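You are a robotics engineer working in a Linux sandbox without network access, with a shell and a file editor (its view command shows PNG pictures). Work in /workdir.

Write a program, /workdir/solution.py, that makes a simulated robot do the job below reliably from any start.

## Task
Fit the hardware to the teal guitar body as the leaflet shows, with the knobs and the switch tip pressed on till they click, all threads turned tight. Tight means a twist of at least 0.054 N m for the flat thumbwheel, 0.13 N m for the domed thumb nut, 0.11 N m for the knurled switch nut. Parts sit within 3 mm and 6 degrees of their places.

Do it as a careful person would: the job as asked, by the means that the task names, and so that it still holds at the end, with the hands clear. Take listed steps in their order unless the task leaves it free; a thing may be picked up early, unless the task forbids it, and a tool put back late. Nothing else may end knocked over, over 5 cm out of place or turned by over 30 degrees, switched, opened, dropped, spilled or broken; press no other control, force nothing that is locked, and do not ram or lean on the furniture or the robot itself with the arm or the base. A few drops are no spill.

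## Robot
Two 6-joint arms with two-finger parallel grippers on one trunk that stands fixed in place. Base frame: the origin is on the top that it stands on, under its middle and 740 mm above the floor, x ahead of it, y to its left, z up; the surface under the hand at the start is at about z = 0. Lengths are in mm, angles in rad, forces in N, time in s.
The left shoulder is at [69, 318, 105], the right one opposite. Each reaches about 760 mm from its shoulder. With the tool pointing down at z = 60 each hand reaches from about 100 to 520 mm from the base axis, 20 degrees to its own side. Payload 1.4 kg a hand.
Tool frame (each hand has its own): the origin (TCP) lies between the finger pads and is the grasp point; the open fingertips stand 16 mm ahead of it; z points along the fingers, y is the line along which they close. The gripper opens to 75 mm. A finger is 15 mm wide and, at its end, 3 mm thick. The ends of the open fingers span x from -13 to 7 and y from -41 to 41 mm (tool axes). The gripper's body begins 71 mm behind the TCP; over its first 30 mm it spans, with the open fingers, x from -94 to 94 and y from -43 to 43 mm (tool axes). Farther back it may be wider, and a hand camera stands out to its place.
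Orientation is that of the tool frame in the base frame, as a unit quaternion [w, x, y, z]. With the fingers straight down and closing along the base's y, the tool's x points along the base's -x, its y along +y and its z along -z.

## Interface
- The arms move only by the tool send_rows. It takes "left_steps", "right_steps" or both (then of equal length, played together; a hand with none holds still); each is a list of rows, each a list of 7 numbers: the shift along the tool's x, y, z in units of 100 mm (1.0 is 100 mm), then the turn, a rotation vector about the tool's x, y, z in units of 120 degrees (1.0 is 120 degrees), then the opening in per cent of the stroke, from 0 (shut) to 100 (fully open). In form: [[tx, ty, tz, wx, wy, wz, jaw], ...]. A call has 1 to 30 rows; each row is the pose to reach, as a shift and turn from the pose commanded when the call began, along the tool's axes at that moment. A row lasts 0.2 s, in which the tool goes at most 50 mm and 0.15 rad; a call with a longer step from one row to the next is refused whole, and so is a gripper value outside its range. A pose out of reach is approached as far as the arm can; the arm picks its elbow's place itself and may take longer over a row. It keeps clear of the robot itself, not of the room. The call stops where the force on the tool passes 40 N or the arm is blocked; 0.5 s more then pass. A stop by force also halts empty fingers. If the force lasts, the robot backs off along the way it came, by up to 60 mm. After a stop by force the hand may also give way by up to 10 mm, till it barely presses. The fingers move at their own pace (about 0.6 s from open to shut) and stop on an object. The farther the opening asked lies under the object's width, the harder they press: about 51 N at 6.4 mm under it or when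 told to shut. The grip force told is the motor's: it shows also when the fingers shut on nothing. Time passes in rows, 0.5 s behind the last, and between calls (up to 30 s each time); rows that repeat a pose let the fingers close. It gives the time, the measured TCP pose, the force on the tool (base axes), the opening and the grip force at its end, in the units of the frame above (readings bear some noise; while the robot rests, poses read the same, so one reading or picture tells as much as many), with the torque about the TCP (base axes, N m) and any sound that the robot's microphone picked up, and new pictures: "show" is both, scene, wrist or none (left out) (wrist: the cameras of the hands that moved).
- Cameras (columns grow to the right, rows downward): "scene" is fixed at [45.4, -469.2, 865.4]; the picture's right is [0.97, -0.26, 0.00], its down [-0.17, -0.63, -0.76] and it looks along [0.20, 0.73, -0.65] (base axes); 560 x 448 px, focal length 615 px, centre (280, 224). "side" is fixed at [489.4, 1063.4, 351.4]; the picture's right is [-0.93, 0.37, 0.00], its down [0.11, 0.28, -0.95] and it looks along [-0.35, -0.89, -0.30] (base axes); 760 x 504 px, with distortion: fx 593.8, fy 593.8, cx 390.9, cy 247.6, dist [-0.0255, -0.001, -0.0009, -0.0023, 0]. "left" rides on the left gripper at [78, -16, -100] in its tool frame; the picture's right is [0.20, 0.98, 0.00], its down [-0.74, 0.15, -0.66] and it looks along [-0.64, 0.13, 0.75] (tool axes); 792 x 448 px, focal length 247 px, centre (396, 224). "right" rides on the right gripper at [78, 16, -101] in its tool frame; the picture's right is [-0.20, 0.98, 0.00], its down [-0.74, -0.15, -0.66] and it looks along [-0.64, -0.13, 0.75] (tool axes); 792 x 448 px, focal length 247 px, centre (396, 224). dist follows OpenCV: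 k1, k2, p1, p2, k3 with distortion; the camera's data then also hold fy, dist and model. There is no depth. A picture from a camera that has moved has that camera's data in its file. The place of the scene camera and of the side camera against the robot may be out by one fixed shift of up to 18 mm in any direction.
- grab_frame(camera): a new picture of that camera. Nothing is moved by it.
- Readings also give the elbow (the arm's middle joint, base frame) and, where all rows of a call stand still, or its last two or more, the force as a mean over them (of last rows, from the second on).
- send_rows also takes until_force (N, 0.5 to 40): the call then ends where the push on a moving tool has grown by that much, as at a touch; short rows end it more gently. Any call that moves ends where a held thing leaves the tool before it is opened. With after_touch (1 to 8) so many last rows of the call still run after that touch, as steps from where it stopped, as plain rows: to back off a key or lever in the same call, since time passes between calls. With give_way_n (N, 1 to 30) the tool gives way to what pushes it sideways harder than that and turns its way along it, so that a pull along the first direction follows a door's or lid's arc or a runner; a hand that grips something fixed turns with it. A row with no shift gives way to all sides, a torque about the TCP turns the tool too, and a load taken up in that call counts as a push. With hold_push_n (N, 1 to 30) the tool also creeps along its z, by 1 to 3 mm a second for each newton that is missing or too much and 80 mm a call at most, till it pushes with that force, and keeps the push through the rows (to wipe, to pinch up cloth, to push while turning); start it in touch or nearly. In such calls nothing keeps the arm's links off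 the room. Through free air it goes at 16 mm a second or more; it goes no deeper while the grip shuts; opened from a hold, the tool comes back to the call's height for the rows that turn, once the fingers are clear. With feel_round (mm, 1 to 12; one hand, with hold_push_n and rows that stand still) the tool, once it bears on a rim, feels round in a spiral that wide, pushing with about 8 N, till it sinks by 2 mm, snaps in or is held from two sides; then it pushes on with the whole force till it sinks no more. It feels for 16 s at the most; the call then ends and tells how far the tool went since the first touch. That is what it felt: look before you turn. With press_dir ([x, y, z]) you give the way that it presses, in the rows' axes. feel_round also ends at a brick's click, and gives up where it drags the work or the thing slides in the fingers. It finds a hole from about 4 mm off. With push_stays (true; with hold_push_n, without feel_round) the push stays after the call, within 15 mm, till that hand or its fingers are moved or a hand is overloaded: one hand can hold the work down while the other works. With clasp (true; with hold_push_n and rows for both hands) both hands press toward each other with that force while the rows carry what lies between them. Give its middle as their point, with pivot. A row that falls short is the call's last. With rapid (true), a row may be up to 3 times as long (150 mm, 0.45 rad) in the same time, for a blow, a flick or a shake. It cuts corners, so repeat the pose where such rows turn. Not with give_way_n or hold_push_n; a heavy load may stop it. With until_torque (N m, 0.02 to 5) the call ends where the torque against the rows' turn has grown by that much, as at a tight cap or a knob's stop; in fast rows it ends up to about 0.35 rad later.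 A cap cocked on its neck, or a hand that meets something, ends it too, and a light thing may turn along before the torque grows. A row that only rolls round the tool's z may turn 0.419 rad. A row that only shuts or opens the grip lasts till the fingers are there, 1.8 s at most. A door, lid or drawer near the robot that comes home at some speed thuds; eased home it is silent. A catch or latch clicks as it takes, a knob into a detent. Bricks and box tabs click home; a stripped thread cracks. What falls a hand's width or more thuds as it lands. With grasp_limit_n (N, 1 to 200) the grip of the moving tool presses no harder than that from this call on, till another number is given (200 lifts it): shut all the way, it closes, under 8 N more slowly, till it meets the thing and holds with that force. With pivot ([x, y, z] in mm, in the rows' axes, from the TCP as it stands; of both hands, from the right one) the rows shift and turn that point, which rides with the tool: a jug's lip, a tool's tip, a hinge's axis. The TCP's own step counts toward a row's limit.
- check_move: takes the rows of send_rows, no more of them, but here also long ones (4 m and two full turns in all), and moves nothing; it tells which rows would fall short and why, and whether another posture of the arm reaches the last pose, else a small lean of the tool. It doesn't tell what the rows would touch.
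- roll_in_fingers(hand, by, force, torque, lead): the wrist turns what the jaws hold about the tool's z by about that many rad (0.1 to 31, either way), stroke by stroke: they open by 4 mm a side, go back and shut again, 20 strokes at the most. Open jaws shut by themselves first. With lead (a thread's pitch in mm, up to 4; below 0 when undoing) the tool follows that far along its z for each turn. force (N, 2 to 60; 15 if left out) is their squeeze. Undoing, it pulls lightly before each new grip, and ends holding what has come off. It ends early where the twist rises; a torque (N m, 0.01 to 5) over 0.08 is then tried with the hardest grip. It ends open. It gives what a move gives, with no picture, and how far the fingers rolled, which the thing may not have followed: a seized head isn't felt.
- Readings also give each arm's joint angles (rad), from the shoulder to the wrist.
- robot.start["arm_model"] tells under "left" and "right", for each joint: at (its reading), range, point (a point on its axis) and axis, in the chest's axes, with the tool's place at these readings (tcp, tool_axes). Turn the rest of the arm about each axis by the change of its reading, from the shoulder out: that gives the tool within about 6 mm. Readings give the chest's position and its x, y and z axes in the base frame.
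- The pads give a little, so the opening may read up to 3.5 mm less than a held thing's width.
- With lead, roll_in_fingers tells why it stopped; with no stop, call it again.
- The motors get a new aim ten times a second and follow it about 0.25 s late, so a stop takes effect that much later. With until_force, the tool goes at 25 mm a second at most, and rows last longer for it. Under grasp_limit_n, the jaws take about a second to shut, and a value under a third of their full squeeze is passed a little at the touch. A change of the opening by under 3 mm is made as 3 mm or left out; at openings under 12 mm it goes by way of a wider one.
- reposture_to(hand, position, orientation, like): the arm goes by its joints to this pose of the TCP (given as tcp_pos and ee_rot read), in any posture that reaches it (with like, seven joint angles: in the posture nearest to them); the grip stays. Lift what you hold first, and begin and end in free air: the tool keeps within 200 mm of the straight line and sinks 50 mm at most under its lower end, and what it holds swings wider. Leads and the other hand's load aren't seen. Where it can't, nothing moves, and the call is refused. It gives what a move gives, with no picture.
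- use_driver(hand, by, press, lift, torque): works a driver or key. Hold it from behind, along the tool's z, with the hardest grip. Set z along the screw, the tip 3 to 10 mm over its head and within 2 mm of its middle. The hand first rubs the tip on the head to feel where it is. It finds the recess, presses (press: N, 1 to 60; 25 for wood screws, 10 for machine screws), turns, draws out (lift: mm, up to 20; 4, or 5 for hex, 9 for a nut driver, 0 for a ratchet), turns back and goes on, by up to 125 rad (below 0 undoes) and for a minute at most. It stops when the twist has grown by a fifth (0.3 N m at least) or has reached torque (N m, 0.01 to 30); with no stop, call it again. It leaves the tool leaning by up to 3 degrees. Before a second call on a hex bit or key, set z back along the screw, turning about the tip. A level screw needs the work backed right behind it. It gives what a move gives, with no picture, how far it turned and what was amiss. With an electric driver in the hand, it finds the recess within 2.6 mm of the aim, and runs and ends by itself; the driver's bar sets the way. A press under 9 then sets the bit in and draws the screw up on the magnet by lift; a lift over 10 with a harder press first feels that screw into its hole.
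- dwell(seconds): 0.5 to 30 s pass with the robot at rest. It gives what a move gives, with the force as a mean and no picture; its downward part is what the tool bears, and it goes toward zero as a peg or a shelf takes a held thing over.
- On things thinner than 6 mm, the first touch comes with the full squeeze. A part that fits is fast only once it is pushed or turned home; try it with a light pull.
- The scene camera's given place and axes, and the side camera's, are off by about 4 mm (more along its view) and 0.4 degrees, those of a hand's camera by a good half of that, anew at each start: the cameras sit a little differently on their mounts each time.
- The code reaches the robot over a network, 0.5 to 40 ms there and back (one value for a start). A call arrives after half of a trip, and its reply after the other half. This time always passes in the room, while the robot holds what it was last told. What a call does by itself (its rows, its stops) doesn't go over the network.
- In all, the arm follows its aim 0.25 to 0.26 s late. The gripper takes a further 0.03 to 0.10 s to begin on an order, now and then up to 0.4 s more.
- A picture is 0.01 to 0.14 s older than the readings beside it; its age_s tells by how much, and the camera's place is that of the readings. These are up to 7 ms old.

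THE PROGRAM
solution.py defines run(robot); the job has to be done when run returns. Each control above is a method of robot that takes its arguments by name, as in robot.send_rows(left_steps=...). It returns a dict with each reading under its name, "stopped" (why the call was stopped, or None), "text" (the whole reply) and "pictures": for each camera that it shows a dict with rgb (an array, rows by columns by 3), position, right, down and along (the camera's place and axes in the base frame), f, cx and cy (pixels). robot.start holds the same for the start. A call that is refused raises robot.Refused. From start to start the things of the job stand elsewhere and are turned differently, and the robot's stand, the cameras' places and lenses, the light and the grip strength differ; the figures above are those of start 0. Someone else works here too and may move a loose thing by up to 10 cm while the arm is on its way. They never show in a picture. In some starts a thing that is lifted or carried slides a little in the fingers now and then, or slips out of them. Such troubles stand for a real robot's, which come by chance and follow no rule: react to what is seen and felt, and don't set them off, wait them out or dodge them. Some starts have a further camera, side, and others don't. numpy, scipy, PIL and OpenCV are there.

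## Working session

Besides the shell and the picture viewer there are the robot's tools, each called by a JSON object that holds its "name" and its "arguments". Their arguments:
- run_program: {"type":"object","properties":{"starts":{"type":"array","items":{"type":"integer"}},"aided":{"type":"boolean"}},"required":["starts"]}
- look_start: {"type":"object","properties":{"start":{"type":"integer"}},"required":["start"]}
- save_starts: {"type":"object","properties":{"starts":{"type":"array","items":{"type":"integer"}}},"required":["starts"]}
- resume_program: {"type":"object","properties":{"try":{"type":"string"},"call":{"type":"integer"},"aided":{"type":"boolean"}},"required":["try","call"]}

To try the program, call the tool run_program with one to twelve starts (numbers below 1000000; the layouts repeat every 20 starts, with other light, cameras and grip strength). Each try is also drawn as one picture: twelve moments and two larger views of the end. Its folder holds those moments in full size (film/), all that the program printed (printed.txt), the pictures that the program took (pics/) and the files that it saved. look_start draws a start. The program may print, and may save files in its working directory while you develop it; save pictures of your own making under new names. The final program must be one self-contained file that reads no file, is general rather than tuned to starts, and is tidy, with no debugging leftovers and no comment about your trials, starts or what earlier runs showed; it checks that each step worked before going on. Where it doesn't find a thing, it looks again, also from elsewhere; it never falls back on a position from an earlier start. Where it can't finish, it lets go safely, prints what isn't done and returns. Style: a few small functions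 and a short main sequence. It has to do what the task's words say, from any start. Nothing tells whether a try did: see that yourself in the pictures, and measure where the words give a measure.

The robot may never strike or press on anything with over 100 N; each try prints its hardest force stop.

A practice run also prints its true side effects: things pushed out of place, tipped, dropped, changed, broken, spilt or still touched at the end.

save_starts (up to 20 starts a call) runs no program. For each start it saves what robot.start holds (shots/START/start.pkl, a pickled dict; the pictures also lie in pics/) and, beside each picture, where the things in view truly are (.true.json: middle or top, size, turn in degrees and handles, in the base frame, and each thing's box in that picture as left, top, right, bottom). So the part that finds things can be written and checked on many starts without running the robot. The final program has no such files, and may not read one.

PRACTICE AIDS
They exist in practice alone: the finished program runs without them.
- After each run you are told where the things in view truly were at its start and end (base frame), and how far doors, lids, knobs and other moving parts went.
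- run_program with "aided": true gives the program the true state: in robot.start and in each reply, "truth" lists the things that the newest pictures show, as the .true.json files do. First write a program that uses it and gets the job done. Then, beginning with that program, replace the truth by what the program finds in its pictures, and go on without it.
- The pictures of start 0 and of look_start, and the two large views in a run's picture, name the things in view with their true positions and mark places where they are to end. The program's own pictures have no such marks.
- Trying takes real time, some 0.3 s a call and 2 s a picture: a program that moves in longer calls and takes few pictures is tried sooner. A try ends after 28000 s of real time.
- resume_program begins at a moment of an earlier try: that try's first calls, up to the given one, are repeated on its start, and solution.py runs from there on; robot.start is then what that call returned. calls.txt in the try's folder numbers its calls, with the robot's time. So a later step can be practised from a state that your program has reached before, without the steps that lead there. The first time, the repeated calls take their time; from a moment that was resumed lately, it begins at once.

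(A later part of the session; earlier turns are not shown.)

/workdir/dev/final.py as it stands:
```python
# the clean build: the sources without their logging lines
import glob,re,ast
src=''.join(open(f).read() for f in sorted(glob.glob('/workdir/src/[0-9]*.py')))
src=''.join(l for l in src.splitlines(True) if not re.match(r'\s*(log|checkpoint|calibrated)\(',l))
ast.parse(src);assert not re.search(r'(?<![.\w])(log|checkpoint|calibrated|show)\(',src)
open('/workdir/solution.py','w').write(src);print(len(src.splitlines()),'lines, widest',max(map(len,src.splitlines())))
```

```bash
cd /workdir; cat src/50_body.py src/60_parts.py src/90_main.py
```

```text
# ------------------------------------------------------------------ the body, and calibration by it

def spot_body(view):
    """A rough pose of the body, from the shape of its teal top."""
    xs, ys = np.arange(0, 760, 2.0), np.arange(-560, 560, 2.0)
    colour, seen = view.from_above(shift(z=BODY_HEIGHT), xs, ys)
    top = (np.clip(teal(colour) / 0.1, -1, 1) * seen).astype(np.float32)
    best = (-1, None)
    for yaw in range(-42, 43, 6):
        outlines = [np.round(outline[:, :2] @ turn(yaw)[1::-1, :2].T / 2 + 145).astype(np.int32)
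                    for outline in (BODY_OUTLINE, *CAVITIES)]
        inside = cv2.fillPoly(np.zeros((291, 291), np.uint8), outlines, 1)
        bands = cv2.dilate(inside, np.ones((15, 15))) - cv2.erode(inside, np.ones((15, 15)))
        match = cv2.filter2D(top, -1, np.float32(bands * (2.0 * inside - 1) / bands.sum()))
        i, j = np.unravel_index(match.argmax(), match.shape)
        best = max(best, (match[i, j], shift(xs[i], ys[j], BODY_HEIGHT) @ turn(yaw)), key=lambda pair: pair[0])
    return best[1]


def fit_body(view, rough, screens=()):
    guess, doubt = inv(view.camera) @ rough, spread(15, 15, 15, 5, 5)
    first = view.fit(CAVITIES, guess, doubt, (12, 9, 7, 5, 4), [*PEGS, *screens], True)
    return view.fit(CAVITIES + PEGS, guess, doubt, (4, 3, 3, 2, 2), screens, True, first.pose)


def seat_camera(arm, views):
    """Find where the camera sits on the hand, from the fingers in its pictures."""
    mounts, guess, doubt = [], inv(arm.mount), spread(3, 3, 3, 0.01, 0.01)
    for view in views:
        masked, view.hidden = view.hidden, np.zeros_like(view.hidden)
        view.hidden[270:] = 1
        fits = [view.fit(fingers(view.gap), guess, doubt, (8, 6, 4, 3, 2, 2), start=guess @ shift(x, y))
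                for x in span(3, 3) for y in span(6, 3)]
        mounts.append(inv(max(fits, key=lambda fit: fit.edges).pose)[:3, 3])
        view.hidden = masked
    arm.mount[:3, 3] = np.median(mounts, axis=0)


def calibrate(arms, sights, body):
    """Find the arms' errors and the body's pose, from (arm, view, fit) of the body."""
    def unpack(values):
        for arm, errors in zip(arms, values[4:].reshape(len(arms), -1)):
            arm.errors = errors * LIKELY_ERRORS
        return shift(values[0], values[1], BODY_HEIGHT + values[2]) @ turn(values[3])

    def misfits(values):
        placed = unpack(values)
        return np.array([scale @ untwist(inv(fit.pose) @ inv(arm.hand_at(view.joints) @ arm.mount) @ placed)
                         for (arm, view, fit), scale in zip(sights, scales)])

    play = np.diag(spread(0.7, 0.7, 0.7, 0.2, 0.2) ** 2)
    scales = [inv(np.linalg.cholesky(play + inv(fit.weight + 1e-6 * np.eye(6)))) for _, _, fit in sights]
    values = np.r_[body[:2, 3], 0, bearing(body[:3, 0]), np.zeros(len(arms) * len(LIKELY_ERRORS))]
    prior = np.r_[0, 0, 1, 0, np.ones(len(values) - 4)]
    for tolerance in (1000, 30, 8, 4):
        misfit = misfits(values)
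        slopes = np.array([(misfits(values + step) - misfit).ravel() * 100 for step in np.eye(len(values)) / 100])
        weights = np.repeat(1 / (1 + (norm(misfit, axis=1) / tolerance) ** 2), 6)
        values -= np.linalg.solve(slopes * weights @ slopes.T + np.diag(prior), slopes * weights @ misfit.ravel() + prior * values)
    return unpack(values)


def look_from(arm, radius, out, roll, stoop=0):
    """A view from a place given by its distance and direction from the arm's foot; stooping, it looks down more steeply."""
    place = shift(*arm.foot, TRAVEL_HEIGHT + 10 - stoop) @ turn(out) @ shift(radius)
    arm.travel(arm.aloft(place @ turn(roll) @ leant(-stoop)))
    return arm.look()


def sight_body(view):
    fit = fit_body(view, spot_body(view))
    return fit if fit.support > 0.6 and fit.edges > 200 else None


def find_body(arms):
    """Look for the body with one hand after the other, and return its rough pose."""
    for out, arm in itertools.product((-40, -10, -65), arms):
        view = look_from(arm, 270, out * np.sign(arm.foot[1]), 0)
        fit = sight_body(view)
        if fit:
            return view.camera @ fit.pose
    raise Trouble('the teal body was not found')


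def study_body(arms, body):
    """Look at the body from several sides with each hand, and calibrate the arms by it."""
    sights = []
    for arm in arms:
        middle, views = apply(body, [-10, -10, 0])[:2] - arm.foot, []
        for roll, back in ((-95, 30), (-50, 40), (0, 130), (0, 20), (50, 40), (95, 30)):
            place = middle - apply(turn(bearing(middle) + roll), [back, 0, 0])[:2]
            views.append(look_from(arm, min(norm(place), 460), bearing(place), roll))
        seat_camera(arm, views)
        fits = [(arm, view, sight_body(view)) for view in views]
        sights += [sight for sight in fits if sight[2]]
    return calibrate(arms, sights, body)


# ------------------------------------------------------------------ finding loose parts

CELL = 1.25


@functools.lru_cache(None)
def stencil(kind, yaw):
    """The grain of a part's face."""
    half = int(np.hypot(*kind.size[:2]) / 2 / CELL) + 4
    image = np.zeros((4 * (2 * half + 1),) * 2, np.float32)
    for k, outline in enumerate(kind.face):
        corners = (apply(turn(yaw), outline)[:, 1::-1] / CELL + half) * 4 + 1.5
        cv2.fillConvexPoly(image, np.round(corners * 16).astype(np.int32), 0 if k else 1, shift=4)
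    lines = grain(cv2.resize(cv2.GaussianBlur(image, (0, 0), 1.5), None, fx=0.25, fy=0.25, interpolation=cv2.INTER_AREA), 0.3)
    return lines / abs(lines).sum()


def likely_places(view, kind, area, reach):
    """Poses within reach of a level frame's origin at which a kind's face matches the view best."""
    xs, ys = (span(half, CELL) for half in reach)
    colour, seen = view.from_above(area @ shift(z=kind.face[0][0, 2]), xs, ys)
    lines = colour_grain(colour) * cv2.erode(seen.astype(np.uint8), np.ones((3, 3)))
    yaws = [0] if kind.round else range(0, 180, 4)
    size = [cv2.getOptimalDFTSize(n) for n in lines.shape]
    spectrum, matches = fft.fft2(lines.astype(np.complex64), size), []
    for yaw in yaws:
        half = len(stencil(kind, yaw)) // 2
        match = fft.ifft2(spectrum * fft.fft2(stencil(kind, yaw).astype(np.complex64), size).conj()).real
        matches.append(np.roll(match, (half, half), (0, 1))[:len(xs), :len(ys)])
    best, which = np.max(matches, axis=0), np.argmax(matches, axis=0)
    peaks = np.argwhere((best == cv2.dilate(best, np.ones((9, 9)))) & (best > 0.4))
    peaks = sorted(peaks, key=lambda peak: -best[tuple(peak)])[:20 if kind.small else 5]
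    return [area @ shift(xs[i], ys[j]) @ turn(yaws[which[i, j]] + flip)
            for i, j in peaks for flip in ((0, 180) if 0 < kind.tipped < 180 else (0,))]


@dataclass(eq=False)
class Part:
    kind: Kind
    pose: np.ndarray
    score: float = 1.0

    place = property(lambda self: self.pose[:2, 3])
    top = property(lambda self: self.pose[2, 3] + self.kind.size[2])

    @property
    def merit(self):
        """Its score, less a doubt if nothing but its outline tells that it has fallen over."""
        return self.score - (0 if self.kind.marks else self.kind.tipped / 600)

    def distance(self, points):
        """How far points lie from it, as seen from above."""
        local = abs(apply(inv(self.pose), points)[..., :2])
        half = np.array(self.kind.size[:2]) / 2
        return norm(local, axis=-1) - half[0] if self.kind.round else norm(np.maximum(local - half, 0), axis=-1)


def has_finish(view, kind, pose):
    """Whether a thing has a part's colour, and bare bench round it."""
    height = kind.size[2] if kind.tipped else kind.face[0][0, 2]
    rim = kind.footprint(4)
    rim[:, 2] = np.where(rim[:, :2] @ inv(pose)[:2, 3] < 0, height, 0)
    face = kind.face[0] * [*(1 - 3.6 / np.ptp(kind.face[0], axis=0)[:2]), 1]
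    rim, face = (view.project(pose, np.vstack([loop, (loop + np.roll(loop, 1, 0)) / 2])) for loop in (rim, face))
    if view.shows(face).mean() < 0.7 or view.shows(rim).mean() < 0.3:
        return False
    rim, face = (tones(sample(view.image, pixels[view.shows(pixels)])) for pixels in (rim, face))
    contrast = np.median(face, 0) - np.median(rim, 0)
    wooden = (abs(rim - view.bench_tones) < [0.8, 0.3, 0.09]).all(1).mean()
    return wooden > 0.6 and (contrast > kind.finish[0]).all() and (contrast < kind.finish[1]).all()


def match(view, kind, rough):
    """The part that fits a view best, near a rough pose."""
    pose = view.fit(kind.shape, inv(view.camera) @ rough, spread(2, 2, 0.7, 0.2, 2), (3, 2, 2)).pose
    return Part(kind, view.camera @ pose, view.likeness(kind, pose))


def matches(view, kind, area, reach):
    """Things in an area that have the outlines of a kind of part."""
    return [match(view, kind, rough) for rough in likely_places(view, kind, area, reach)]


def seen_in_all(views, part):
    """A part, scored by all the views that show its place."""
    scores = [match(view, part.kind, part.pose).score for view in views
              if view.shows(view.project(inv(view.camera) @ part.pose, part.kind.volume())).mean() > 0.8]
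    return Part(part.kind, upright(part.pose), sum(scores) / max(len(scores), 1.5))


def parts_in(view, kinds, least_score):
    """The parts that a view shows standing on the bench."""
    ahead = min(150, view.camera[2, 3] * np.tan(rad(tilt(view.camera))) - 50)
    area = shift(*view.camera[:2, 3]) @ turn(bearing(view.camera[:3, 2])) @ shift(ahead)
    return [part for kind in kinds for part in matches(view, kind, area, (160, 280))
            if part.score > least_score and has_finish(view, kind, inv(view.camera) @ part.pose)]


def sift(sightings):
    """One part for each thing that was seen, the likeliest first. Big parts rule out small ones in their place."""
    def evidence(part):
        return part.merit + norm([other.merit for other in sightings
                                  if other.kind is part.kind and norm(other.place - part.place) < 12], 8)

    parts = []
    for part in sorted(sightings, key=lambda part: -evidence(part) - 0.2 * np.log(np.prod(part.kind.size))):
        if all(other.distance(part.pose[:3, 3]) > 8 and part.distance(other.pose[:3, 3]) > 8 for other in parts):
            parts.append(part)
    return sorted(parts, key=lambda part: -evidence(part))


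# ------------------------------------------------------------------ the job

def is_on(bench, step):
    return len(bench.fitted) > LEAFLET.index(step)


def put_on(bench, arm, step):
    """Put the held part on its place and make it fast there."""
    insert(bench, arm, step)
    bench.fitted.append(Part(step.kind, step.pose(step.seat)))
    try:
        if not step.starts_on_top:
            lower(bench, arm, step)
        if step.clicks:
            click_on(bench, arm, step)
        if step.torque:
            screw(bench, arm, step)
    finally:
        let_go(arm, step.kind.size[1] + 9)


def inspect(bench, arm, step):
    """The height at which a part stands on its place. A doubtful look is repeated from other sides."""
    looks = [seen_height(bench, see_body(bench, arm), step)]
    for roll in (50, -50):
        match, height = looks[-1]
        if match > 0.6 and height < step.seat + 3:
            return height
        place = apply(bench.body, [*step.at, 0])[:2]
        arm.go_over(shift(*place) @ turn(bearing(place - arm.foot) + roll))
        looks.append(seen_height(bench, see_body(bench, arm), step))
    match, height = max(looks)
    if match < 0.5:
        bench.fitted.pop()
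        look_round(bench, arm, step.kind)
        raise Trouble(f'the {step.kind.name} is not on its place')
    return height


def fit_part(bench, step):
    """Do one step of the leaflet, or what is left of it, and check it."""
    arm, lean = choose_arm(bench, step)
    log('    arm', arm.side, lean)
    if is_on(bench, step):
        arm.go_over(stroke_of(bench, arm, step)[0])
        inspect(bench, arm, step)
        (screw_again if step.torque else press_home)(bench, arm, step)
    else:
        if not arm.load:
            fetch(bench, arm, step.kind, lean)
            checkpoint(bench, step)
        put_on(bench, arm, step)
    if inspect(bench, arm, step) > step.seat + 3 or step.clicks and not arm.clicked:
        raise Trouble(f'the {step.kind.name} is not home')


def free_hands(bench):
    """Stand on the bench what a hand still holds, and open the fingers."""
    for arm in bench.arms:
        if arm.load:
            arm.set_fingers(0)
        if arm.load and arm.gap > 2:
            hand_over(bench, arm, arm)
        elif arm.load:
            kind, arm.load = arm.load.kind, None
            look_round(bench, arm, kind)
        elif arm.opening == 0:
            let_go(arm, min(arm.gap + 9, STROKE))


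def persist(action, tries):
    """Do something, and begin it anew as long as it runs into trouble."""
    for _ in range(tries):
        try:
            return action()
        except Trouble as trouble:
            log('TROUBLE', trouble)
            reason = trouble
    raise Lost(reason)


def do_step(bench, step):
    free_hands(bench)
    fit_part(bench, step)


def set_up(arms):
    """Find the body, the leaflet behind it and the parts."""
    body = study_body(arms[::-1], find_body(arms))
    bench = Bench(arms, body, body @ LEAFLET_FOOT)
    calibrated(bench)
    survey(bench, KINDS, 0)
    return bench


def withdraw(arms, bench):
    """Put down what is still held, and take the hands clear."""
    with contextlib.suppress(Lost):
        if bench:
            persist(lambda: free_hands(bench), 3)
    for arm in arms:
        with contextlib.suppress(Lost):
            persist(arm.rise, 3)


def run(robot):
    arms = [Arm(robot, 'left'), Arm(robot, 'right')]
    arms[0].partner, arms[1].partner = arms[::-1]
    bench, to_do = None, list(LEAFLET)
    try:
        bench = persist(lambda: set_up(arms), 2)
        while to_do:
            checkpoint(bench, to_do[0])
            persist(lambda: do_step(bench, to_do[0]), 12)
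            to_do.pop(0)
    except Lost as reason:
        print(f'Stopped because {reason}. Not fitted:', ', '.join(step.kind.name for step in to_do))
    withdraw(arms, bench)
```

```bash
cd /workdir; cat src/70_fetch.py
```

```text
# ------------------------------------------------------------------ fetching parts

# Where the left hand looks for parts from: distance and direction from the arm's foot, roll and stoop.
STATIONS = [(300, 0, -90), (250, -15, -90), (200, -30, -110), (270, -50, -45), (200, -60, -45), (175, -50, 0, 20),
            (200, -45, 0), (380, -25, 0), (250, -15, 45), (175, 0, 0, 20), (230, 5, 45), (200, 30, 110), (320, 45, 60),
            (350, 30, 45), (400, 15, 0), (200, 45, -45), (175, 50, 0, 20)]


@dataclass
class Bench:
    """What is known of the workplace."""
    arms: list
    body: np.ndarray
    leaflet: np.ndarray                          # the left end of its foot; it leans back along x
    loose: list = field(default_factory=list)    # parts that lie about
    fitted: list = field(default_factory=list)   # parts in their places, in the body's frame
    ground: list = field(default_factory=list)   # points that are known to be on the bench
    missed: list = field(default_factory=list)   # poses from which a hand did not get a part
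    awkward: list = field(default_factory=list)  # parts as they lay when they had to be moved first

    def body_outline(self):
        return apply(self.body, np.pad(BODY_OUTLINE, ((0, 0), (0, 1))))[:, :2]

    def from_body(self, points):
        """How far points lie from the body, as seen from above."""
        flat = apply(inv(self.body), points).reshape(-1, 3)
        return np.reshape([-cv2.pointPolygonTest(BODY_OUTLINE, (x, y), True) - BODY_ROUNDING for x, y, _ in flat],
                          np.shape(points)[:-1])

    def from_leaflet(self, points):
        x, y, z = apply(inv(self.leaflet), points).T
        return np.maximum(0.58 * z - x, y)

    def room(self, points, but=None):
        """The least distance between the points of a hand and the things round it."""
        pegs = [Part(TIP, shift(*at, 10)) for at in [SWITCH, *POSTS, *STUDS]] + [Part(TIP, shift(*at, -4)) for at in POTS]
        things = [part for part in self.loose if part is not but]
        things += [Part(part.kind, self.body @ part.pose) for part in self.fitted + pegs]
        gaps = [self.from_leaflet(points)]
        if points[:, 2].min() < BODY_HEIGHT - 15:
            gaps.append(np.maximum(self.from_body(points), points[:, 2] - BODY_HEIGHT))
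        return np.min(gaps + [np.maximum(part.distance(points), points[:, 2] - part.top) for part in things])

    def note(self, sightings):
        """Add parts that were seen to the known ones."""
        self.loose = sift([part for part in sightings if self.from_leaflet(part.pose[:3, 3]) > 15
                           and self.from_body(part.pose[:3, 3]) > 0] + self.loose)
        self.ground += [part.place for part in self.loose if part.score > 0.85]
        for part in self.loose:
            part.pose = upright(part.pose)


def survey(bench, kinds, round_number):
    """Look over the bench for parts; every round looks from other places."""
    arm, sightings = bench.arms[0], []
    arm.get_ready(STROKE)
    for radius, out, *turns in STATIONS:
        with contextlib.suppress(Trouble):
            view = look_from(arm, radius + 12 * np.sin(2 * round_number), out + 9 * np.sin(round_number), *turns)
            sightings += parts_in(view, kinds, min(0.62, 0.67 - 0.05 * round_number))
    bench.loose = [part for part in bench.loose if part.kind not in kinds]
    bench.note(sightings)


def find(bench, kind):
    for round_number in range(1, 5):
        for part in bench.loose:
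            if part.kind in rests_of(kind):
                return part
        if round_number < 4:
            survey(bench, rests_of(kind), round_number)
    raise Lost(f'the {kind.name} was not found')


def strays(bench, views, kind, area):
    """Parts of a kind that some views show in an area, on the bench or on the body, however they lie."""
    known = [Part(part.kind, bench.body @ part.pose) for part in bench.fitted] + bench.loose
    for view, rest, on_body in itertools.product(views, rests_of(kind), (False, True)):
        for part in matches(view, rest, shift(*area[:2, 3], BODY_HEIGHT) if on_body else area, (130, 130)):
            if (part.score > 0.6 and (bench.from_body(part.pose[:3, 3]) < 0) == on_body
                    and all(other.distance(part.pose[:3, 3]) > 0 for other in known)
                    and (on_body or has_finish(view, rest, inv(view.camera) @ part.pose))):
                yield seen_in_all(views, part)


def look_round(bench, arm, kind, heading=(0, 0, 0)):
    """Look from several sides for a part that has gone astray near a hand.
    If it lies on its side, a likely heading tells one end from the other."""
    area, views = shift(*arm.hand[:2, 3], arm.table), []
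    arm.get_ready(STROKE)
    for ahead, roll in ((0, 0), (-20, 80), (60, 0), (-20, -80), (-60, 0)):
        with contextlib.suppress(Trouble):
            joints = arm.over(area @ turn(bearing(area[:2, 3] - arm.foot) + roll) @ shift(ahead))
            if bench.from_leaflet(apply(arm.hand_at(joints), hand_points(STROKE))).min() > 15:
                arm.travel(joints)
                views.append(arm.look())
    found = [part for part in strays(bench, views, kind, area) if part.score > 0.5]
    found.sort(key=lambda part: 0.1 * (part.kind.tipped == 90 and part.pose[:3, 0] @ heading < 0) - part.merit)
    log('    dropped', [(part.kind.tipped, *part.pose[:3, 3].round().tolist(), round(float(part.score), 2)) for part in found[:12]])
    bench.loose[:0] = found[:1]


def opening_for(kind):
    return kind.size[1] + 14


def grips(bench, arm, part, leans):
    """Poses of a hand round a part, with a fingertip level with its foot, each with its awkwardness.
    The hand is tipped back and aside by one of some pairs of angles."""
    kind, outward, opening = part.kind, part.place - arm.foot, opening_for(part.kind)
    places = (0, -25, 25) if kind.size[0] > 3 * kind.size[1] else (0,)
    for roll, along, (back, aside) in itertools.product(range(0, 360, 15 if kind.round else 180), places, leans):
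        sideways = abs(np.sin(rad(aside)))
        hand = part.pose @ shift(along, 0, sideways * opening / 2) @ turn(roll) @ turn(aside, (1, 0, 0)) @ leant(back)
        away = abs((bearing(hand[:3, 0]) - bearing(outward) + 180) % 360 - 180)
        if away < 118 and norm(outward) < 680 and sideways * (kind.size[1] + 7) < kind.size[2] - 2:
            crowding = np.exp(-bench.room(apply(hand, hand_points(opening)), part) / 2.5)
            misses = sum(norm(untwist(inv(miss) @ hand) / spread(15, 15, 15, 8, 20)) < 1 for miss in bench.missed)
            yield 60 * sideways + 50 * crowding + 12 * misses + abs(along) / 2 + away / 60, hand


def can_turn_over(kind, held):
    """Whether a hand stays off the bench when it stands a part on its edge."""
    return apply(kind.on_edge() @ inv(held), GRIPPER)[:, 2].min() > 2


def good_grip(bench, arm, part, lean):
    """The best pose of a hand, tipped back by lean, for taking a part; or None.
    A part that has fallen over is taken in such a way that the hand can turn it over."""
    kind = part.kind
    leans = [lean] if not kind.tipped else [36, -36] if kind.small else [0]
    choices = [(cost, hand) for cost, hand in grips(bench, arm, part, [(back, 0) for back in leans])
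               if cost < 18 and (not kind.tipped or can_turn_over(kind, inv(hand) @ part.pose))]
    return next((hand for _, hand in sorted(choices, key=lambda choice: choice[0]) if arm.berth(hand) == BERTH), None)


def any_grip(bench, part):
    """An arm that gets at a part, with its fingers pointing outward or in under the robot; and the pose of its hand."""
    choices = []
    for arm in bench.arms:
        arm.get_ready(opening_for(part.kind))
        way = arm.to_robot(part.pose) if norm(part.place - arm.foot) < 400 else part.place - arm.foot
        choices += [(cost + tilt(hand), arm, hand) for cost, hand in
                    grips(bench, arm, part, itertools.product(span(36, 6), span(24, 6))) if hand[:2, 2] @ way <= 0]
    least, best = 130, None
    for cost, arm, hand in sorted(choices, key=lambda choice: choice[0]):
        if cost < least:
            cost += 4 * (BERTH - arm.berth(hand))
        if cost < least:
            least, best = cost, (arm, hand)
    if best is None:
        bench.loose.remove(part)
        raise Trouble(f'the {part.kind.name} is out of reach')
    return best


def see_standing(view, part, reach):
    """Bring up to date where a part stands, given its height."""
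    kind = part.kind
    rough = view.snap(kind, inv(view.camera) @ part.pose, span(reach), span(reach))
    fit = view.fit(kind.shape, rough, spread(1, 1, 0.01, 0.01, 0.01 if kind.round else 2), (3, 2, 2))
    log('    part', show(view.camera @ fit.pose), 'like %.2f' % view.likeness(kind, fit.pose))
    if view.likeness(kind, fit.pose) < 0.4:
        raise Trouble(f'the {kind.name} is no longer where it was')
    part.pose = upright(view.camera @ fit.pose)


def spot_again(view, part):
    """Look for a part where it was last seen."""
    kind, height = part.kind, part.pose[2, 3]
    nudged = view.camera @ view.snap(kind, inv(view.camera) @ part.pose, span(12, 1), span(12, 1))
    near = [seen for seen in [match(view, kind, nudged), *matches(view, kind, shift(*part.pose[:3, 3]), (75, 75))]
            if norm(seen.place - part.place) < max(20, kind.size[0] / 3) and seen.score > 0.5]
    if not near:
        raise Trouble(f'the {kind.name} is no longer where it was')
    best = max(near, key=lambda seen: seen.score).pose
    turned = 0 if kind.round else (bearing(best[:3, 0]) - bearing(part.pose[:3, 0]) + 90) % 180 - 90
    log('    spot', show(best), 'score %.2f moved' % max(seen.score for seen in near), best[:2, 3] - part.place, turned)
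    part.pose = shift(*best[:2, 3], height) @ turn(bearing(part.pose[:3, 0]) + turned)


def lowest_tip(arm):
    return apply(arm.hand, [(x, y * arm.gap / 2, 0) for x in (-6, 6) for y in (-1, 1)])[:, 2].min()


def land_round(arm, part, grip):
    """Set the open fingertips down on both sides of a part, on what it stands on."""
    kind, level = part.kind, part.pose[2, 3]
    arm.move(*[poised(part.pose @ grip, max(HOVER, kind.size[2] + 10))] * 3, step=20)
    view = arm.look()
    spot_again(view, part)
    sightline = part.pose[:3, 3] - view.camera[:3, 3]
    for _ in range(4):
        for height, step in ((kind.size[2] + 12, 10), (max(kind.size[2] + 2, 12), 8), (6, 6)):
            arm.move(poised(part.pose @ grip, height), step=step)
        arm.press(3, 5)
        if lowest_tip(arm) > level + 5:
            arm.press(3, 5)
        landed = lowest_tip(arm) < level + 7
        if landed:
            part.pose[:3, 3] += sightline * (lowest_tip(arm) - part.pose[2, 3]) / sightline[2]
        see_standing(arm.look(), part, 6)
        off = (inv(part.pose @ grip) @ arm.hand)[:2, 3]
        log('    landed', landed, off)
        if landed and norm(off) < (3.5 if kind.round else 5):
            return
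        arm.lift(kind.size[2] + 14)
    raise Trouble(f'the fingers do not get round the {kind.name}')


def close_on(arm, part, grip, height):
    """Shut the fingers on a part, at a height over its foot; returns how it should lie in the hand."""
    kind, on_bench = part.kind, part.pose[2, 3] < BODY_HEIGHT / 2
    if on_bench:
        part.pose[2, 3] = arm.table
    land_round(arm, part, grip)
    if on_bench:
        arm.table = (arm.table + part.pose[2, 3]) / 2
    raised = shift(z=height) @ arm.hand
    for _ in range(3):
        if raised[2, 3] - arm.hand[2, 3] > 1.2:
            arm.move(raised, step=5)
    held = inv(arm.hand) @ part.pose
    arm.set_fingers(0)
    least = 3 if kind.tipped else kind.size[1] - 3.7
    if not least < arm.gap < kind.size[1] + 2 + abs(held[1, 2]) * kind.size[2]:
        raise Trouble(f'the fingers missed the {kind.name}')
    if height:
        arm.press(3, 3)
        held[2, 3] = (inv(arm.hand) @ part.pose)[2, 3] - 0.6
    held = turn(np.degrees(np.arcsin(held[1, 2])), (1, 0, 0)) @ held
    return shift(y=-held[1, 3]) @ held @ turn(90 - (bearing(held[:3, 0]) + 90) % 180)


def take(bench, arm, part, hand, height=0):
    """Pick a part up."""
    arm.go_over(hand)
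    bench.loose.remove(part)
    try:
        arm.load = Part(part.kind, close_on(arm, part, inv(part.pose) @ hand, height))
    except Trouble:
        bench.missed.append(hand)
        arm.set_fingers(opening_for(part.kind))
        look_round(bench, arm, part.kind)
        raise
    arm.taken = arm.hand
    arm.lift(HOVER)


def see_load(arm, view, tolerance=1.2):
    """How a part lies in the hand. It may have shifted along the pads, but by no more than a tolerance."""
    load = arm.load
    rough = view.snap(load.kind, inv(arm.mount) @ load.pose, span(4), [0])
    fit = view.fit(load.kind.shape, rough, spread(1, 0.25, 0.01, 0.01, 0.01 if load.kind.round else 0.4), (3, 2, 2))
    log('    held', load.pose[:3, 3], show(arm.mount @ fit.pose), 'like %.2f sup %.2f' % (view.likeness(load.kind, fit.pose), fit.support))
    pose = arm.mount @ fit.pose
    if view.likeness(load.kind, fit.pose) < 0.3 or norm(pose[:3, 3] - load.pose[:3, 3]) > tolerance:
        raise Trouble(f'the {load.kind.name} slid in the fingers')
    return pose


def let_go(arm, opening):
    arm.load = None
    arm.set_fingers(opening)
    arm.lift(30)


def free_spots(bench, kind, arms):
    """Poses on the bench with room for a part, in easy reach of some arms; the best first."""
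    ground = cv2.convexHull(np.float32([*bench.ground, *bench.body_outline(), bench.arms[0].foot, (0, 0)]))
    poses = np.array([shift(x, y) @ turn(yaw) for x in range(110, 420, 20) for y in range(-140, 600, 20)
                      if np.hypot(x, y) > 135 and all(200 < norm(arm.foot - [x, y]) < 425 for arm in arms)
                      and cv2.pointPolygonTest(ground, (x, y), True) > kind.size[0] / 2 + 10
                      for yaw in range(0, 360, 30)])
    sole = kind.footprint()[::3]
    soles = np.array([apply(pose, np.vstack([sole * [x, y, 1] for x in (1, 0.5, 0) for y in (1, 0)])) for pose in poses])
    shunned = bench.loose + [part for part in bench.awkward if part.kind is kind]
    free = np.min([bench.from_body(soles[:, :len(sole)]).min(1), *(part.distance(soles).min(1) for part in shunned)], axis=0)
    farthest = np.max([norm(poses[:, :2, 3] - arm.foot, axis=1) for arm in arms], axis=0)
    return poses[[k for k in np.argsort(abs(farthest - 280) / 20 - np.minimum(free, 35)) if free[k] > 12]]


def resting_pose(bench, giver, taker, lean):
    """The pose of a hand for standing its load on a free spot, from which an arm can take it well; or else for
    putting it back. A part that had fallen over is stood on an edge, so that it drops on to its next side."""
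    kind, held = giver.load.kind, giver.load.pose
    stances = [kind.on_edge(), shift()] if kind.tipped and can_turn_over(kind, held) else [shift()]
    for stance, pose in itertools.product(stances, free_spots(bench, kind, (giver, taker))):
        hand = pose @ stance @ inv(held)
        if (giver.joints_for(hand) is not None and bench.room(giver.underside(hand, opening_for(kind))) > 8
                and giver.berth(hand) == BERTH and good_grip(bench, taker, Part(kind, pose), lean) is not None):
            return shift(z=giver.table) @ hand
    return giver.taken


def hand_over(bench, giver, taker, lean=0):
    """Set a held part down for an arm to take."""
    kind, hand = giver.load.kind, resting_pose(bench, giver, taker, lean)
    giver.go_over(hand)
    giver.move(poised(hand, HOVER), shift(z=10) @ hand)
    giver.press(5, 6)
    pose = giver.hand @ giver.load.pose
    log('    set down', show(pose))
    let_go(giver, kind.size[1] + 9)
    if tilt(pose) > 30:
        look_round(bench, giver, kind, pose[:3, 0] * (1 if kind.tipped == 180 else -1))
    else:
        bench.loose.insert(0, Part(kind, upright(pose)))


def fetch(bench, arm, kind, lean):
    """Get an upright part into a hand that is tipped back by lean, by way of a better spot if need be."""
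    for _ in range(4):
        part = find(bench, kind)
        taker = bench.arms[0] if part.kind.tipped else arm
        taker.get_ready(opening_for(part.kind))
        giver, hand = taker, good_grip(bench, taker, part, lean)
        if hand is None:
            giver, hand = any_grip(bench, part)
            take(bench, giver, part, hand)
            bench.awkward.append(part)
        else:
            take(bench, taker, part, hand, part.kind.grip)
            if not part.kind.tipped:
                arm.load.pose = see_load(arm, arm.look(), 2.2)
                return
        hand_over(bench, giver, taker, lean)
    raise Trouble(f'the {kind.name} is not ready to be taken')
```

```bash
cd /workdir; cat src/80_fit.py; cat dev/sm.sh; cat dev/e_mech.py; cat dev/dbg.py
```

```text
# ------------------------------------------------------------------ fitting parts to the body

FIRST_TURN = 120
SCREW_LEAN = 12.0   # brings the wrist over the fingertips, so that the arm stays still while the hand turns


def see_body(bench, arm, covered=()):
    """Bring the body's pose up to date by a look at its features, of which parts may cover some."""
    view = arm.look()
    hidden = view.hidden.copy()
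    if arm.load:
        view.hide([arm.load.kind.volume()], inv(arm.mount) @ arm.load.pose)
    screens = [apply(part.pose, part.kind.volume()) for part in [*bench.fitted, *covered]]
    guess = shift(*bench.body[:2, 3], BODY_HEIGHT) @ turn(bearing(bench.body[:3, 0]))
    fit = view.fit(CAVITIES + PEGS, inv(view.camera) @ guess, spread(3, 3, 1.5, 0.5, 1), (8, 6, 4, 3, 2, 2), screens, True)
    log('    body', show(view.camera @ fit.pose), 'edges %d sup %.2f' % (fit.edges, fit.support))
    if fit.support < 0.5:
        fit = fit_body(view, spot_body(view), screens)
        log('    BODY', show(view.camera @ fit.pose), 'edges %d sup %.2f' % (fit.edges, fit.support))
    if fit.support < 0.5 or fit.edges < 40:
        raise Trouble('the body is not seen clearly')
    bench.body, view.hidden = view.camera @ fit.pose, hidden
    return view


def placing(bench, arm, step, held):
    """How easily an arm puts a part in its place, and the turn of the part about the vertical that suits it best."""
    yaws = np.arange(0, 360, 12 if step.kind.round else 180)
    ease = np.full(len(yaws), -1.0)
    for k, yaw in enumerate(yaws):
        hand = bench.body @ step.pose(step.entry + 5) @ turn(yaw) @ inv(held)
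        out = hand[:2, 3] - arm.foot
        joints = arm.joints_for(hand) if hand[:2, 0] @ out > -0.5 * norm(out) and norm(out) < 560 else None
        if joints is not None:
            ease[k] = min((joints - arm.limits[:, 0]).min(), (arm.limits[:, 1] - joints).min())
    if step.starts_on_top:
        ease = np.min([np.roll(ease, k) for k in range(FIRST_TURN // 12 + 1)], axis=0)
    return ease.max(), yaws[ease.argmax()]


def choose_arm(bench, step):
    """The arm for a step, and how far its hand has to be tipped back to reach."""
    for lean, arm in itertools.product((0, SCREW_LEAN, 20), bench.arms):
        if placing(bench, arm, step, inv(shift(z=step.kind.grip) @ leant(lean)))[0] > 0.06:
            return arm, lean
    raise Trouble(f'the place of the {step.kind.name} is out of reach')


def load_on_body(bench, arm, step):
    """Where the held part is, from its place on the body's top."""
    return (inv(bench.body @ step.pose(0)) @ arm.hand @ arm.load.pose)[:3, 3]


def catches(bench, arm, step):
    """Start a held nut on its thread, and try it with a light pull."""
    axis = shift(*(arm.hand @ arm.load.pose)[:3, 3])
    arm.move(*[axis @ turn(-angle) @ inv(axis) @ arm.hand for angle in range(0, FIRST_TURN + 1, 8)][1:], **arm.bearing_down(3))
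    see_body(bench, arm)
    before = load_on_body(bench, arm, step)
    arm.move(shift(z=14) @ arm.hand, step=3.6)
    see_body(bench, arm)
    log('    pull', before, load_on_body(bench, arm, step))
    return load_on_body(bench, arm, step)[2] - before[2] < 2.2


def goes_on(bench, arm, step):
    """Whether a part that has been set down on its place has found its peg or cavity."""
    depth = step.entry - load_on_body(bench, arm, step)[2]
    if step.starts_on_top:
        return depth > -1.3 and catches(bench, arm, step)
    if step.clicks or not 1 < depth < 3.5:
        return depth > 1
    arm.press(5, 4)
    return step.entry - load_on_body(bench, arm, step)[2] > 3.5


def likeliest_offset(misses, play):
    """Where a part with some play most likely goes on, from where it is seen to belong, after some misses."""
    grid = np.array(list(itertools.product(span(4), repeat=2)))
    belief = (1 + norm(grid, axis=1) ** 2) ** -2
    for miss in misses:
        belief *= 1 - 0.9 * np.exp(-(norm(grid - miss, axis=1) / play) ** 4)
    return grid[(np.exp(-norm(grid[:, None] - grid, axis=2) ** 2 / 1.6) @ belief).argmax()]


def insert(bench, arm, step):
    """Carry the held part to its place, and try till it goes on there."""
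    ease, yaw = placing(bench, arm, step, arm.load.pose)
    log('    ease', ease, yaw)
    misses, play = [], 0.45 if step.kind is JACK else 1.1

    def aim():
        return bench.body @ step.pose(step.entry + 3) @ shift(*likeliest_offset(misses, play)) @ turn(yaw) @ inv(arm.load.pose)

    def sight():
        see_load(arm, see_body(bench, arm))

    arm.go_over(aim())
    arm.load.pose = see_load(arm, see_body(bench, arm), 1.5)
    while len(misses) < 12:
        arm.steer(aim, sight)
        arm.clicked = False
        arm.press(4, 4)
        see_body(bench, arm)
        offset = load_on_body(bench, arm, step)[:2]
        log('    AT', likeliest_offset(misses, play), load_on_body(bench, arm, step))
        if goes_on(bench, arm, step):
            return
        misses.append(offset)
    raise Trouble(f'the {step.kind.name} does not go on')


def lower(bench, arm, step):
    """Let a part down as far as the hand can go with it."""
    for _ in range(4):
        before = load_on_body(bench, arm, step)[2]
        if before < max(step.seat, -step.kind.grip) + 2 or arm.clicked:
            return
        arm.press(5, int(np.clip((before - step.seat) / 2, 3, 10)))
        log('    at', load_on_body(bench, arm, step))
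        if before - load_on_body(bench, arm, step)[2] < 1:
            return


def click_on(bench, arm, step):
    """Press ever harder, till there is a click."""
    for force in (9, 15, 22, 30, 30):
        if not arm.clicked:
            arm.press(force, 6)
            log('    at', arm.load and load_on_body(bench, arm, step), arm.force)
    if not arm.clicked:
        with contextlib.suppress(Trouble):
            arm.move(shift(z=-8) @ arm.hand, step=2)
    arm.press(2, 3)


def press_home(bench, arm, step):
    """Press on the top of a part that stands on its place, with the fingertips."""
    kind = step.kind
    arm.opening = {RING: 40, WASHER: 20}.get(kind, 0)
    under = shift(z=-kind.size[2])
    yaw = placing(bench, arm, step, under @ leant(-SCREW_LEAN))[1]
    arm.go_over(bench.body @ step.pose(0) @ turn(yaw))
    see_body(bench, arm)
    arm.steer(lambda: bench.body @ step.pose(step.entry + 3) @ turn(yaw) @ inv(under) @ leant(SCREW_LEAN), lambda: see_body(bench, arm))
    arm.clicked = False
    arm.press(8, 9)
    if step.clicks:
        click_on(bench, arm, step)
    let_go(arm, arm.opening)


def stroke_of(bench, arm, step):
    """The longest clockwise series of hand poses round a nut that an arm can go through."""
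    centre = apply(bench.body, [*step.at, step.seat + 0.3 * step.kind.size[2] + 0.7])
    poses = [shift(*centre) @ turn(bearing(centre[:2] - arm.foot) + roll) @ leant(SCREW_LEAN) for roll in span(112, 16)[::-1]]
    runs = itertools.groupby(poses, key=lambda pose: arm.joints_for(pose, 0.025) is not None)
    stroke = max((list(run) for reachable, run in runs if reachable), key=len, default=[])
    if len(stroke) < 4:
        raise Trouble(f'the place of the {step.kind.name} is out of reach')
    return stroke


def screw(bench, arm, step):
    """Run a nut down its thread, stroke by stroke, till it is tight."""
    nut, turned, stops = Part(step.kind, step.pose(step.seat + 2)), 0, 0
    arm.load = None
    while turned < 10 * 360:
        stroke = stroke_of(bench, arm, step)
        here = np.argmin([norm(untwist(inv(pose) @ arm.hand)[3:]) for pose in stroke])
        arm.set_fingers(step.kind.size[1] + 11)
        arm.move(*[shift(z=3) @ pose for pose in stroke[here:0:-1]], stroke[0], rapid=True)
        see_body(bench, arm, [nut])
        stroke = stroke_of(bench, arm, step)
        for _ in range(3):
            off = (inv(stroke[0]) @ arm.hand)[:3, 3]
            log('    off', off)
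            if norm(off[:2]) > 10:
                raise Trouble(f'the fingers have strayed from the {step.kind.name}')
            if (abs(off) < [2.5, 3, 1.3]).all():
                break
            arm.move(stroke[0], step=1.5)
        arm.set_fingers(0)
        if abs(arm.gap + 1.5 - step.kind.size[1]) > 3.5:
            raise Trouble(f'the {step.kind.name} came off')
        before = arm.joints[5]
        arm.move(*stroke[1:], rapid=True, until_torque=1.6 * step.torque + 0.05)
        last = np.degrees(abs(arm.joints[5] - before))
        turned, stops = turned + last, stops + 1 if arm.reply['stopped'] else 0
        log('    turned', last, turned, arm.reply[arm.side + '_wrist_torque'], show(inv(bench.body @ step.pose(0)) @ arm.hand))
        if stops > 1 and last < 30:
            return
    raise Trouble(f'the {step.kind.name} does not get tight')


def screw_again(bench, arm, step):
    """Come down round a nut that is on its thread, and screw it tight."""
    arm.opening = step.kind.size[1] + 11
    arm.go_over(stroke_of(bench, arm, step)[0])
    see_body(bench, arm)
    arm.steer(lambda: stroke_of(bench, arm, step)[0], lambda: see_body(bench, arm))
    screw(bench, arm, step)
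    let_go(arm, step.kind.size[1] + 9)


def seen_height(bench, view, step):
    """How well a view shows a part on its place, and at what height."""
    kind, found = step.kind, []
    play = 0.3 if kind.round else 0.7
    for height in np.arange(step.seat, step.entry + 3, 2.5):
        shape = [np.maximum(solid, [-999, -999, -height]) for solid in kind.shape]
        guess = inv(view.camera) @ bench.body @ step.pose(height)
        pose = view.fit(shape, guess, spread(play, play, 1.5, 1, 0.01 if kind.round else 1), (3, 2, 2)).pose
        found.append((view.agreement(shape, pose).mean(), (inv(bench.body) @ view.camera @ pose)[2, 3]))
    log('    sits', np.array(found).T)
    return max(found)
# summary of a run
bash /workdir/dev/lq.sh $1 > /tmp/$1.txt
python3 - /tmp/$1.txt <<'P'
import sys,re
L=open(sys.argv[1]).read().split('\n');out=[];last=None
for i,l in enumerate(L):
    if l.startswith('CHECKPOINT') and 'held' not in l: out.append('\n%d:%s'%(i+1,l[11:].strip()))
    elif 'TROUBLE' in l: out.append('[%d %s]'%(i+1,l[l.index('TROUBLE')+8:][:60]))
    elif l.startswith(' AT'):
        x=re.findall(r'-?\d+\.?\d*',l);out.append('AT(%.1f %.1f %.1f)'%tuple(map(float,x[2:5])))
    elif l.startswith(' pull'):
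        x=re.findall(r'-?\d+\.?\d*',l);out.append('pull(%s>%s)'%(x[2],x[5]))
    elif l.startswith(' arm '): out.append(l[5]+l.split()[-1])
    elif l.startswith(' turned') and float(l.split()[1])<30: out.append('tight@%.0f'%float(l.split()[2]))
    elif l.startswith(' sits'):
        x=[float(t) for t in re.findall(r'-?\d+\.?\d*',l+L[i+1])];n=len(x)//2;out.append('sits %.2f@%.1f'%max(zip(x[:n],x[n:])))
    elif 'heard' in l: out.append(re.search(r'heard: *(\w+)',l).group(1))
    elif 'landed False' in l: out.append('noland')
    elif 'BODY' in l: out.append('BODY')
    elif 'dropped' in l: out.append(l[:100])
    elif 'Error' in l or 'Lost' in l: out.append(l[:100])
    elif 'moved [' in l:
        x=[float(t) for t in re.findall(r'-?\d+\.?\d*',l[l.index('moved'):])];out.append('.' if x[0]**2+x[1]**2<100 else 'moved%.0f,%.0f'%(x[0],x[1]))
print(*out)
P
_run = run
def run(robot):
    try: _run(Spy(robot))
    except Exception: log(traceback.format_exc()); print('CRASH')
# ---- debug harness
import pickle, time, traceback, os, glob
np.set_printoptions(precision=2, suppress=True, linewidth=200)
_log = open('log.txt', 'w', buffering=1)
_n = [0]
def log(*a): print(*a, file=_log)
_view_init = View.__init__
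def _vi(self, picture, arm):
    _view_init(self, picture, arm); _n[0] += 1; self.n = _n[0]
    cv2.imwrite(f'v{self.n:03d}.png', picture['rgb'][:, :, ::-1], [cv2.IMWRITE_PNG_COMPRESSION, 1])
    pickle.dump(dict(side=arm.side, joints=arm.joints, gap=arm.gap, hand=arm.hand, mount=arm.mount.copy(), truth=_truth[0], call=_calls[0], load=arm.load and (arm.load.kind.name, arm.load.pose.copy()), opening=arm.opening), open(f'v{self.n:03d}.pkl', 'wb'))
    log(f'  [view {self.n}]')
View.__init__ = _vi
_calls = [0]; _truth = [None]; _cpu = [time.process_time()]
class Spy:
    def __init__(s, robot): s._r = robot; s.start = robot.start; s.Refused = robot.Refused
    def __getattr__(s, name):
        f = getattr(s._r, name)
        def call(**k):
            cpu = time.process_time() - _cpu[0]; r = f(**k); _calls[0] += 1; _cpu[0] = time.process_time(); _truth[0] = r.get('truth')
            if cpu > 0.7: log('  cpu %.1f' % cpu)
            if name not in ('grab_frame', 'check_move'):
                side = k.get('hand') or ('left' if 'left_steps' in k else 'right' if 'right_steps' in k else 'left')
                opts = {a: b for a, b in k.items() if not a.endswith('_steps') and a not in ('press_dir', 'hand')}
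                known = ('time_s', 'left_', 'right_', 'chest', 'left joints', 'right joints', 'truth')
                extra = ' | '.join(l for l in r['text'].split('\n') if l and not l.startswith(known) and not l.startswith('stops so far'))
                log(f"  #{_calls[0]} t={r['time_s']} {name.replace('send_rows', 'rows')} {side[0]} n={len(k.get(side + '_steps', []))} {opts or ''} z={r[side + '_tcp_pos'][2]} Fz={r[side + '_contact_force'][2]} gap={r[side + '_finger_gap']} {extra.replace('; the commanded pose is now the measured one', '')}")
            return r
        return call
def show(T): return untwist(T) * [1, 1, 1, 57.296, 57.296, 57.296]
def checkpoint(bench, step):
    P = lambda parts: [(p.kind.name, p.pose, p.score) for p in parts]
    arms = [{k: v for k, v in a.__dict__.items() if k not in ('robot', 'partner', 'reply')} | {'load': a.load and P([a.load])} for a in bench.arms]
    pickle.dump(dict(body=bench.body, leaflet=bench.leaflet, loose=P(bench.loose), fitted=P(bench.fitted), ground=bench.ground, extra=(LEAFLET.index(step),), arms=arms), open(f'ck{_calls[0]:04d}.pkl', 'wb'))
    if step is LEAFLET[0] and not any(a.load for a in bench.arms):
        for p in bench.loose: log(p.kind.name, show(p.pose), p.score)
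    log('CHECKPOINT', _calls[0], LEAFLET.index(step), step.kind.name, 'held' if any(a.load for a in bench.arms) else '')
def restore(robot, name, call):
    d = glob.glob(f'/workdir/runs/{name}*')[0]; s = pickle.load(open(f'{d}/ck{call:04d}.pkl', 'rb')); KN = {k.name: k for k in KINDS}
    for f in ('start.pkl', 'cal.pkl'): open(f, 'wb').write(open(f'{d}/{f}', 'rb').read())
    P = lambda parts: [Part(KN[n], p, sc) for n, p, sc in parts]
    arms = []
    for state in s['arms']:
        a = Arm.__new__(Arm); a.__dict__.update(dict(table=0.0, load=None, clicked=False) | {k: v for k, v in state.items() if k != 'berth'}); a.robot, a.reply = robot, robot.start; arms.append(a)
        a.load = a.load and P(a.load)[0]
    arms[0].partner, arms[1].partner = arms[::-1]; _calls[0] = call
    return Bench(arms, s['body'], s.get('leaflet', s['body'] @ shift(168, 335, -BODY_HEIGHT)), P(s['loose']), P(s['fitted']), s.get('ground', [p[1][:2, 3] for p in s['loose']])), s['extra'][0]
def calibrated(bench):
    robot = bench.arms[0].robot; log('body', show(bench.body))
    pickle.dump({k: v for k, v in robot.start.items() if k != 'pictures'} | {'pictures': {s: robot.start['pictures'][s] for s in ('left', 'right')}}, open('start.pkl', 'wb'))
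    pickle.dump((bench.body, [(a.errors, a.mount) for a in bench.arms], _n[0]), open('cal.pkl', 'wb'))
```

```bash
cd /workdir; python3 dev/final.py; python3 -m pyflakes solution.py 2>&1 | head; python3 - <<'P'
import ast,re
src=open('/workdir/solution.py').read()
t=ast.parse(src)
names=[]
for n in ast.walk(t):
    if isinstance(n,(ast.FunctionDef,ast.ClassDef)): names.append(n.name)
for n in t.body:
    if isinstance(n,ast.Assign):
        for x in ast.walk(n.targets[0]):
            if isinstance(x,ast.Name): names.append(x.id)
print([n for n in names if len(re.findall(r'\b'+n+r'\b',src))<2])
# unused locals
for f in ast.walk(t):
    if isinstance(f,ast.FunctionDef):
        st={x.id for x in ast.walk(f) if isinstance(x,ast.Name) and isinstance(x.ctx,ast.Store)}|{a.arg for a in f.args.args}
        ld={x.id for x in ast.walk(f) if isinstance(x,ast.Name) and isinstance(x.ctx,ast.Load)}
        u=st-ld-{'_','self'}
        if u: print(f.name,u)
print(sorted([(f.end_lineno-f.lineno+1,f.name) for f in ast.walk(t) if isinstance(f,ast.FunctionDef)])[::-1][:12])
print([(i+1,len(l)) for i,l in enumerate(src.splitlines()) if len(l)>125])
P
df -h /workdir | tail -1; du -sh runs
```

```text
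1615 lines, widest 136
python3.13: No module named pyflakes
[]
insert {'ease'}
click_on {'bench', 'step'}
[(28, 'screw'), (27, 'outline'), (23, 'insert'), (22, 'land_round'), (22, 'fit'), (22, 'close_on'), (22, 'calibrate'), (21, 'berth'), (19, 'play'), (19, '__init__'), (18, 'fetch'), (18, 'any_grip')]
[(235, 126), (245, 127), (258, 132), (820, 131), (873, 126), (1349, 127), (1383, 127), (1432, 136), (1443, 126)]
/dev/vda        252G   21G   61G  26% /
19G	runs
```

```bash
cd /workdir/dev; cat sub.py; cat build.py; awk 'length>122 {print FILENAME": "FNR": "$0}' ../src/*.py | grep -v "log("
```

```text
def sub(p,*pairs):
    p='/workdir/src/'+p if '/' not in p else p
    s=open(p).read()
    for a,b in pairs:
        assert s.count(a)==1,(p,a,s.count(a))
        s=s.replace(a,b)
    open(p,'w').write(s)
import glob,sys,os
root=os.path.dirname(os.path.dirname(os.path.abspath(__file__)))
src=''.join(open(f).read() for f in sorted(glob.glob(root+'/src/[0-9]*.py')))
open(root+'/dev/sol.py','w').write(src)
extra=''.join('\n\n'+open(f).read() for f in sys.argv[1:])
open(root+'/solution.py','w').write(src+extra)
../src/20_shapes.py: 137: WHEEL = Kind('thumbwheel', (21, 21, 6), GOLD, [lathe([(10.6, 0), (10.6, 5.2), (10, 5.8)])], [disc(2.2, 5.8), disc(10.3, 5.7)],
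../src/20_shapes.py: 147: DOME = Kind('domed nut', (18, 18, 13), CHROME, [lathe([(9, 0), (9, 9.3)]), lathe([(9, 9.3), (8, 10.6), (5.5, 12), (0.5, 13)])],
../src/20_shapes.py: 159:     face = plate(length, width, height / 2 if kind.small and degrees < 180 else height, width / 2 if length == width else 2)
../src/20_shapes.py: 160:     return Kind(kind.name, size, finish or kind.finish, solids, marks, [face, *marks], 0 if kind.small else height / 2 - 1, degrees)
../src/20_shapes.py: 167:           *[fallen(kind, 90) for kind in (WHEEL, TIP, DOME, ORANGE_KNOB, BLACK_KNOB)], fallen(TIP, 180, marks=[disc(2, 0)]),
../src/30_vision.py: 165:         return np.max([(sample(self.grain, pixels + side * normals) @ [1, 1j] * expected).real for side in (-0.5, 0.5)], 0)
../src/40_arm.py: 152:         merit = np.minimum(np.degrees(abs(turns)).min(1), 0.8) - norm(tilts, axis=1) / 20 - 9 * np.maximum(beyond + 0.02, 0)
../src/50_body.py: 61:         values -= np.linalg.solve(slopes * weights @ slopes.T + np.diag(prior), slopes * weights @ misfit.ravel() + prior * values)
../src/50_body.py: 66:     """A view from a place given by its distance and direction from the arm's foot; stooping, it looks down more steeply."""
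../src/60_parts.py: 16:     lines = grain(cv2.resize(cv2.GaussianBlur(image, (0, 0), 1.5), None, fx=0.25, fy=0.25, interpolation=cv2.INTER_AREA), 0.3)
../src/70_fetch.py: 280:     free = np.min([bench.from_body(soles[:, :len(sole)]).min(1), *(part.distance(soles).min(1) for part in shunned)], axis=0)
../src/80_fit.py: 17:     fit = view.fit(CAVITIES + PEGS, inv(view.camera) @ guess, spread(3, 3, 1.5, 0.5, 1), (8, 6, 4, 3, 2, 2), screens, True)
../src/80_fit.py: 59:     arm.move(*[axis @ turn(-angle) @ inv(axis) @ arm.hand for angle in range(0, FIRST_TURN + 1, 8)][1:], **arm.bearing_down(3))
../src/80_fit.py: 95:         return bench.body @ step.pose(step.entry + 3) @ shift(*likeliest_offset(misses, play)) @ turn(yaw) @ inv(arm.load.pose)
../src/80_fit.py: 147:     arm.steer(lambda: bench.body @ step.pose(step.entry + 3) @ turn(yaw) @ inv(under) @ leant(SCREW_LEAN), lambda: see_body(bench, arm))
../src/80_fit.py: 158:     poses = [shift(*centre) @ turn(bearing(centre[:2] - arm.foot) + roll) @ leant(SCREW_LEAN) for roll in span(112, 16)[::-1]]
```

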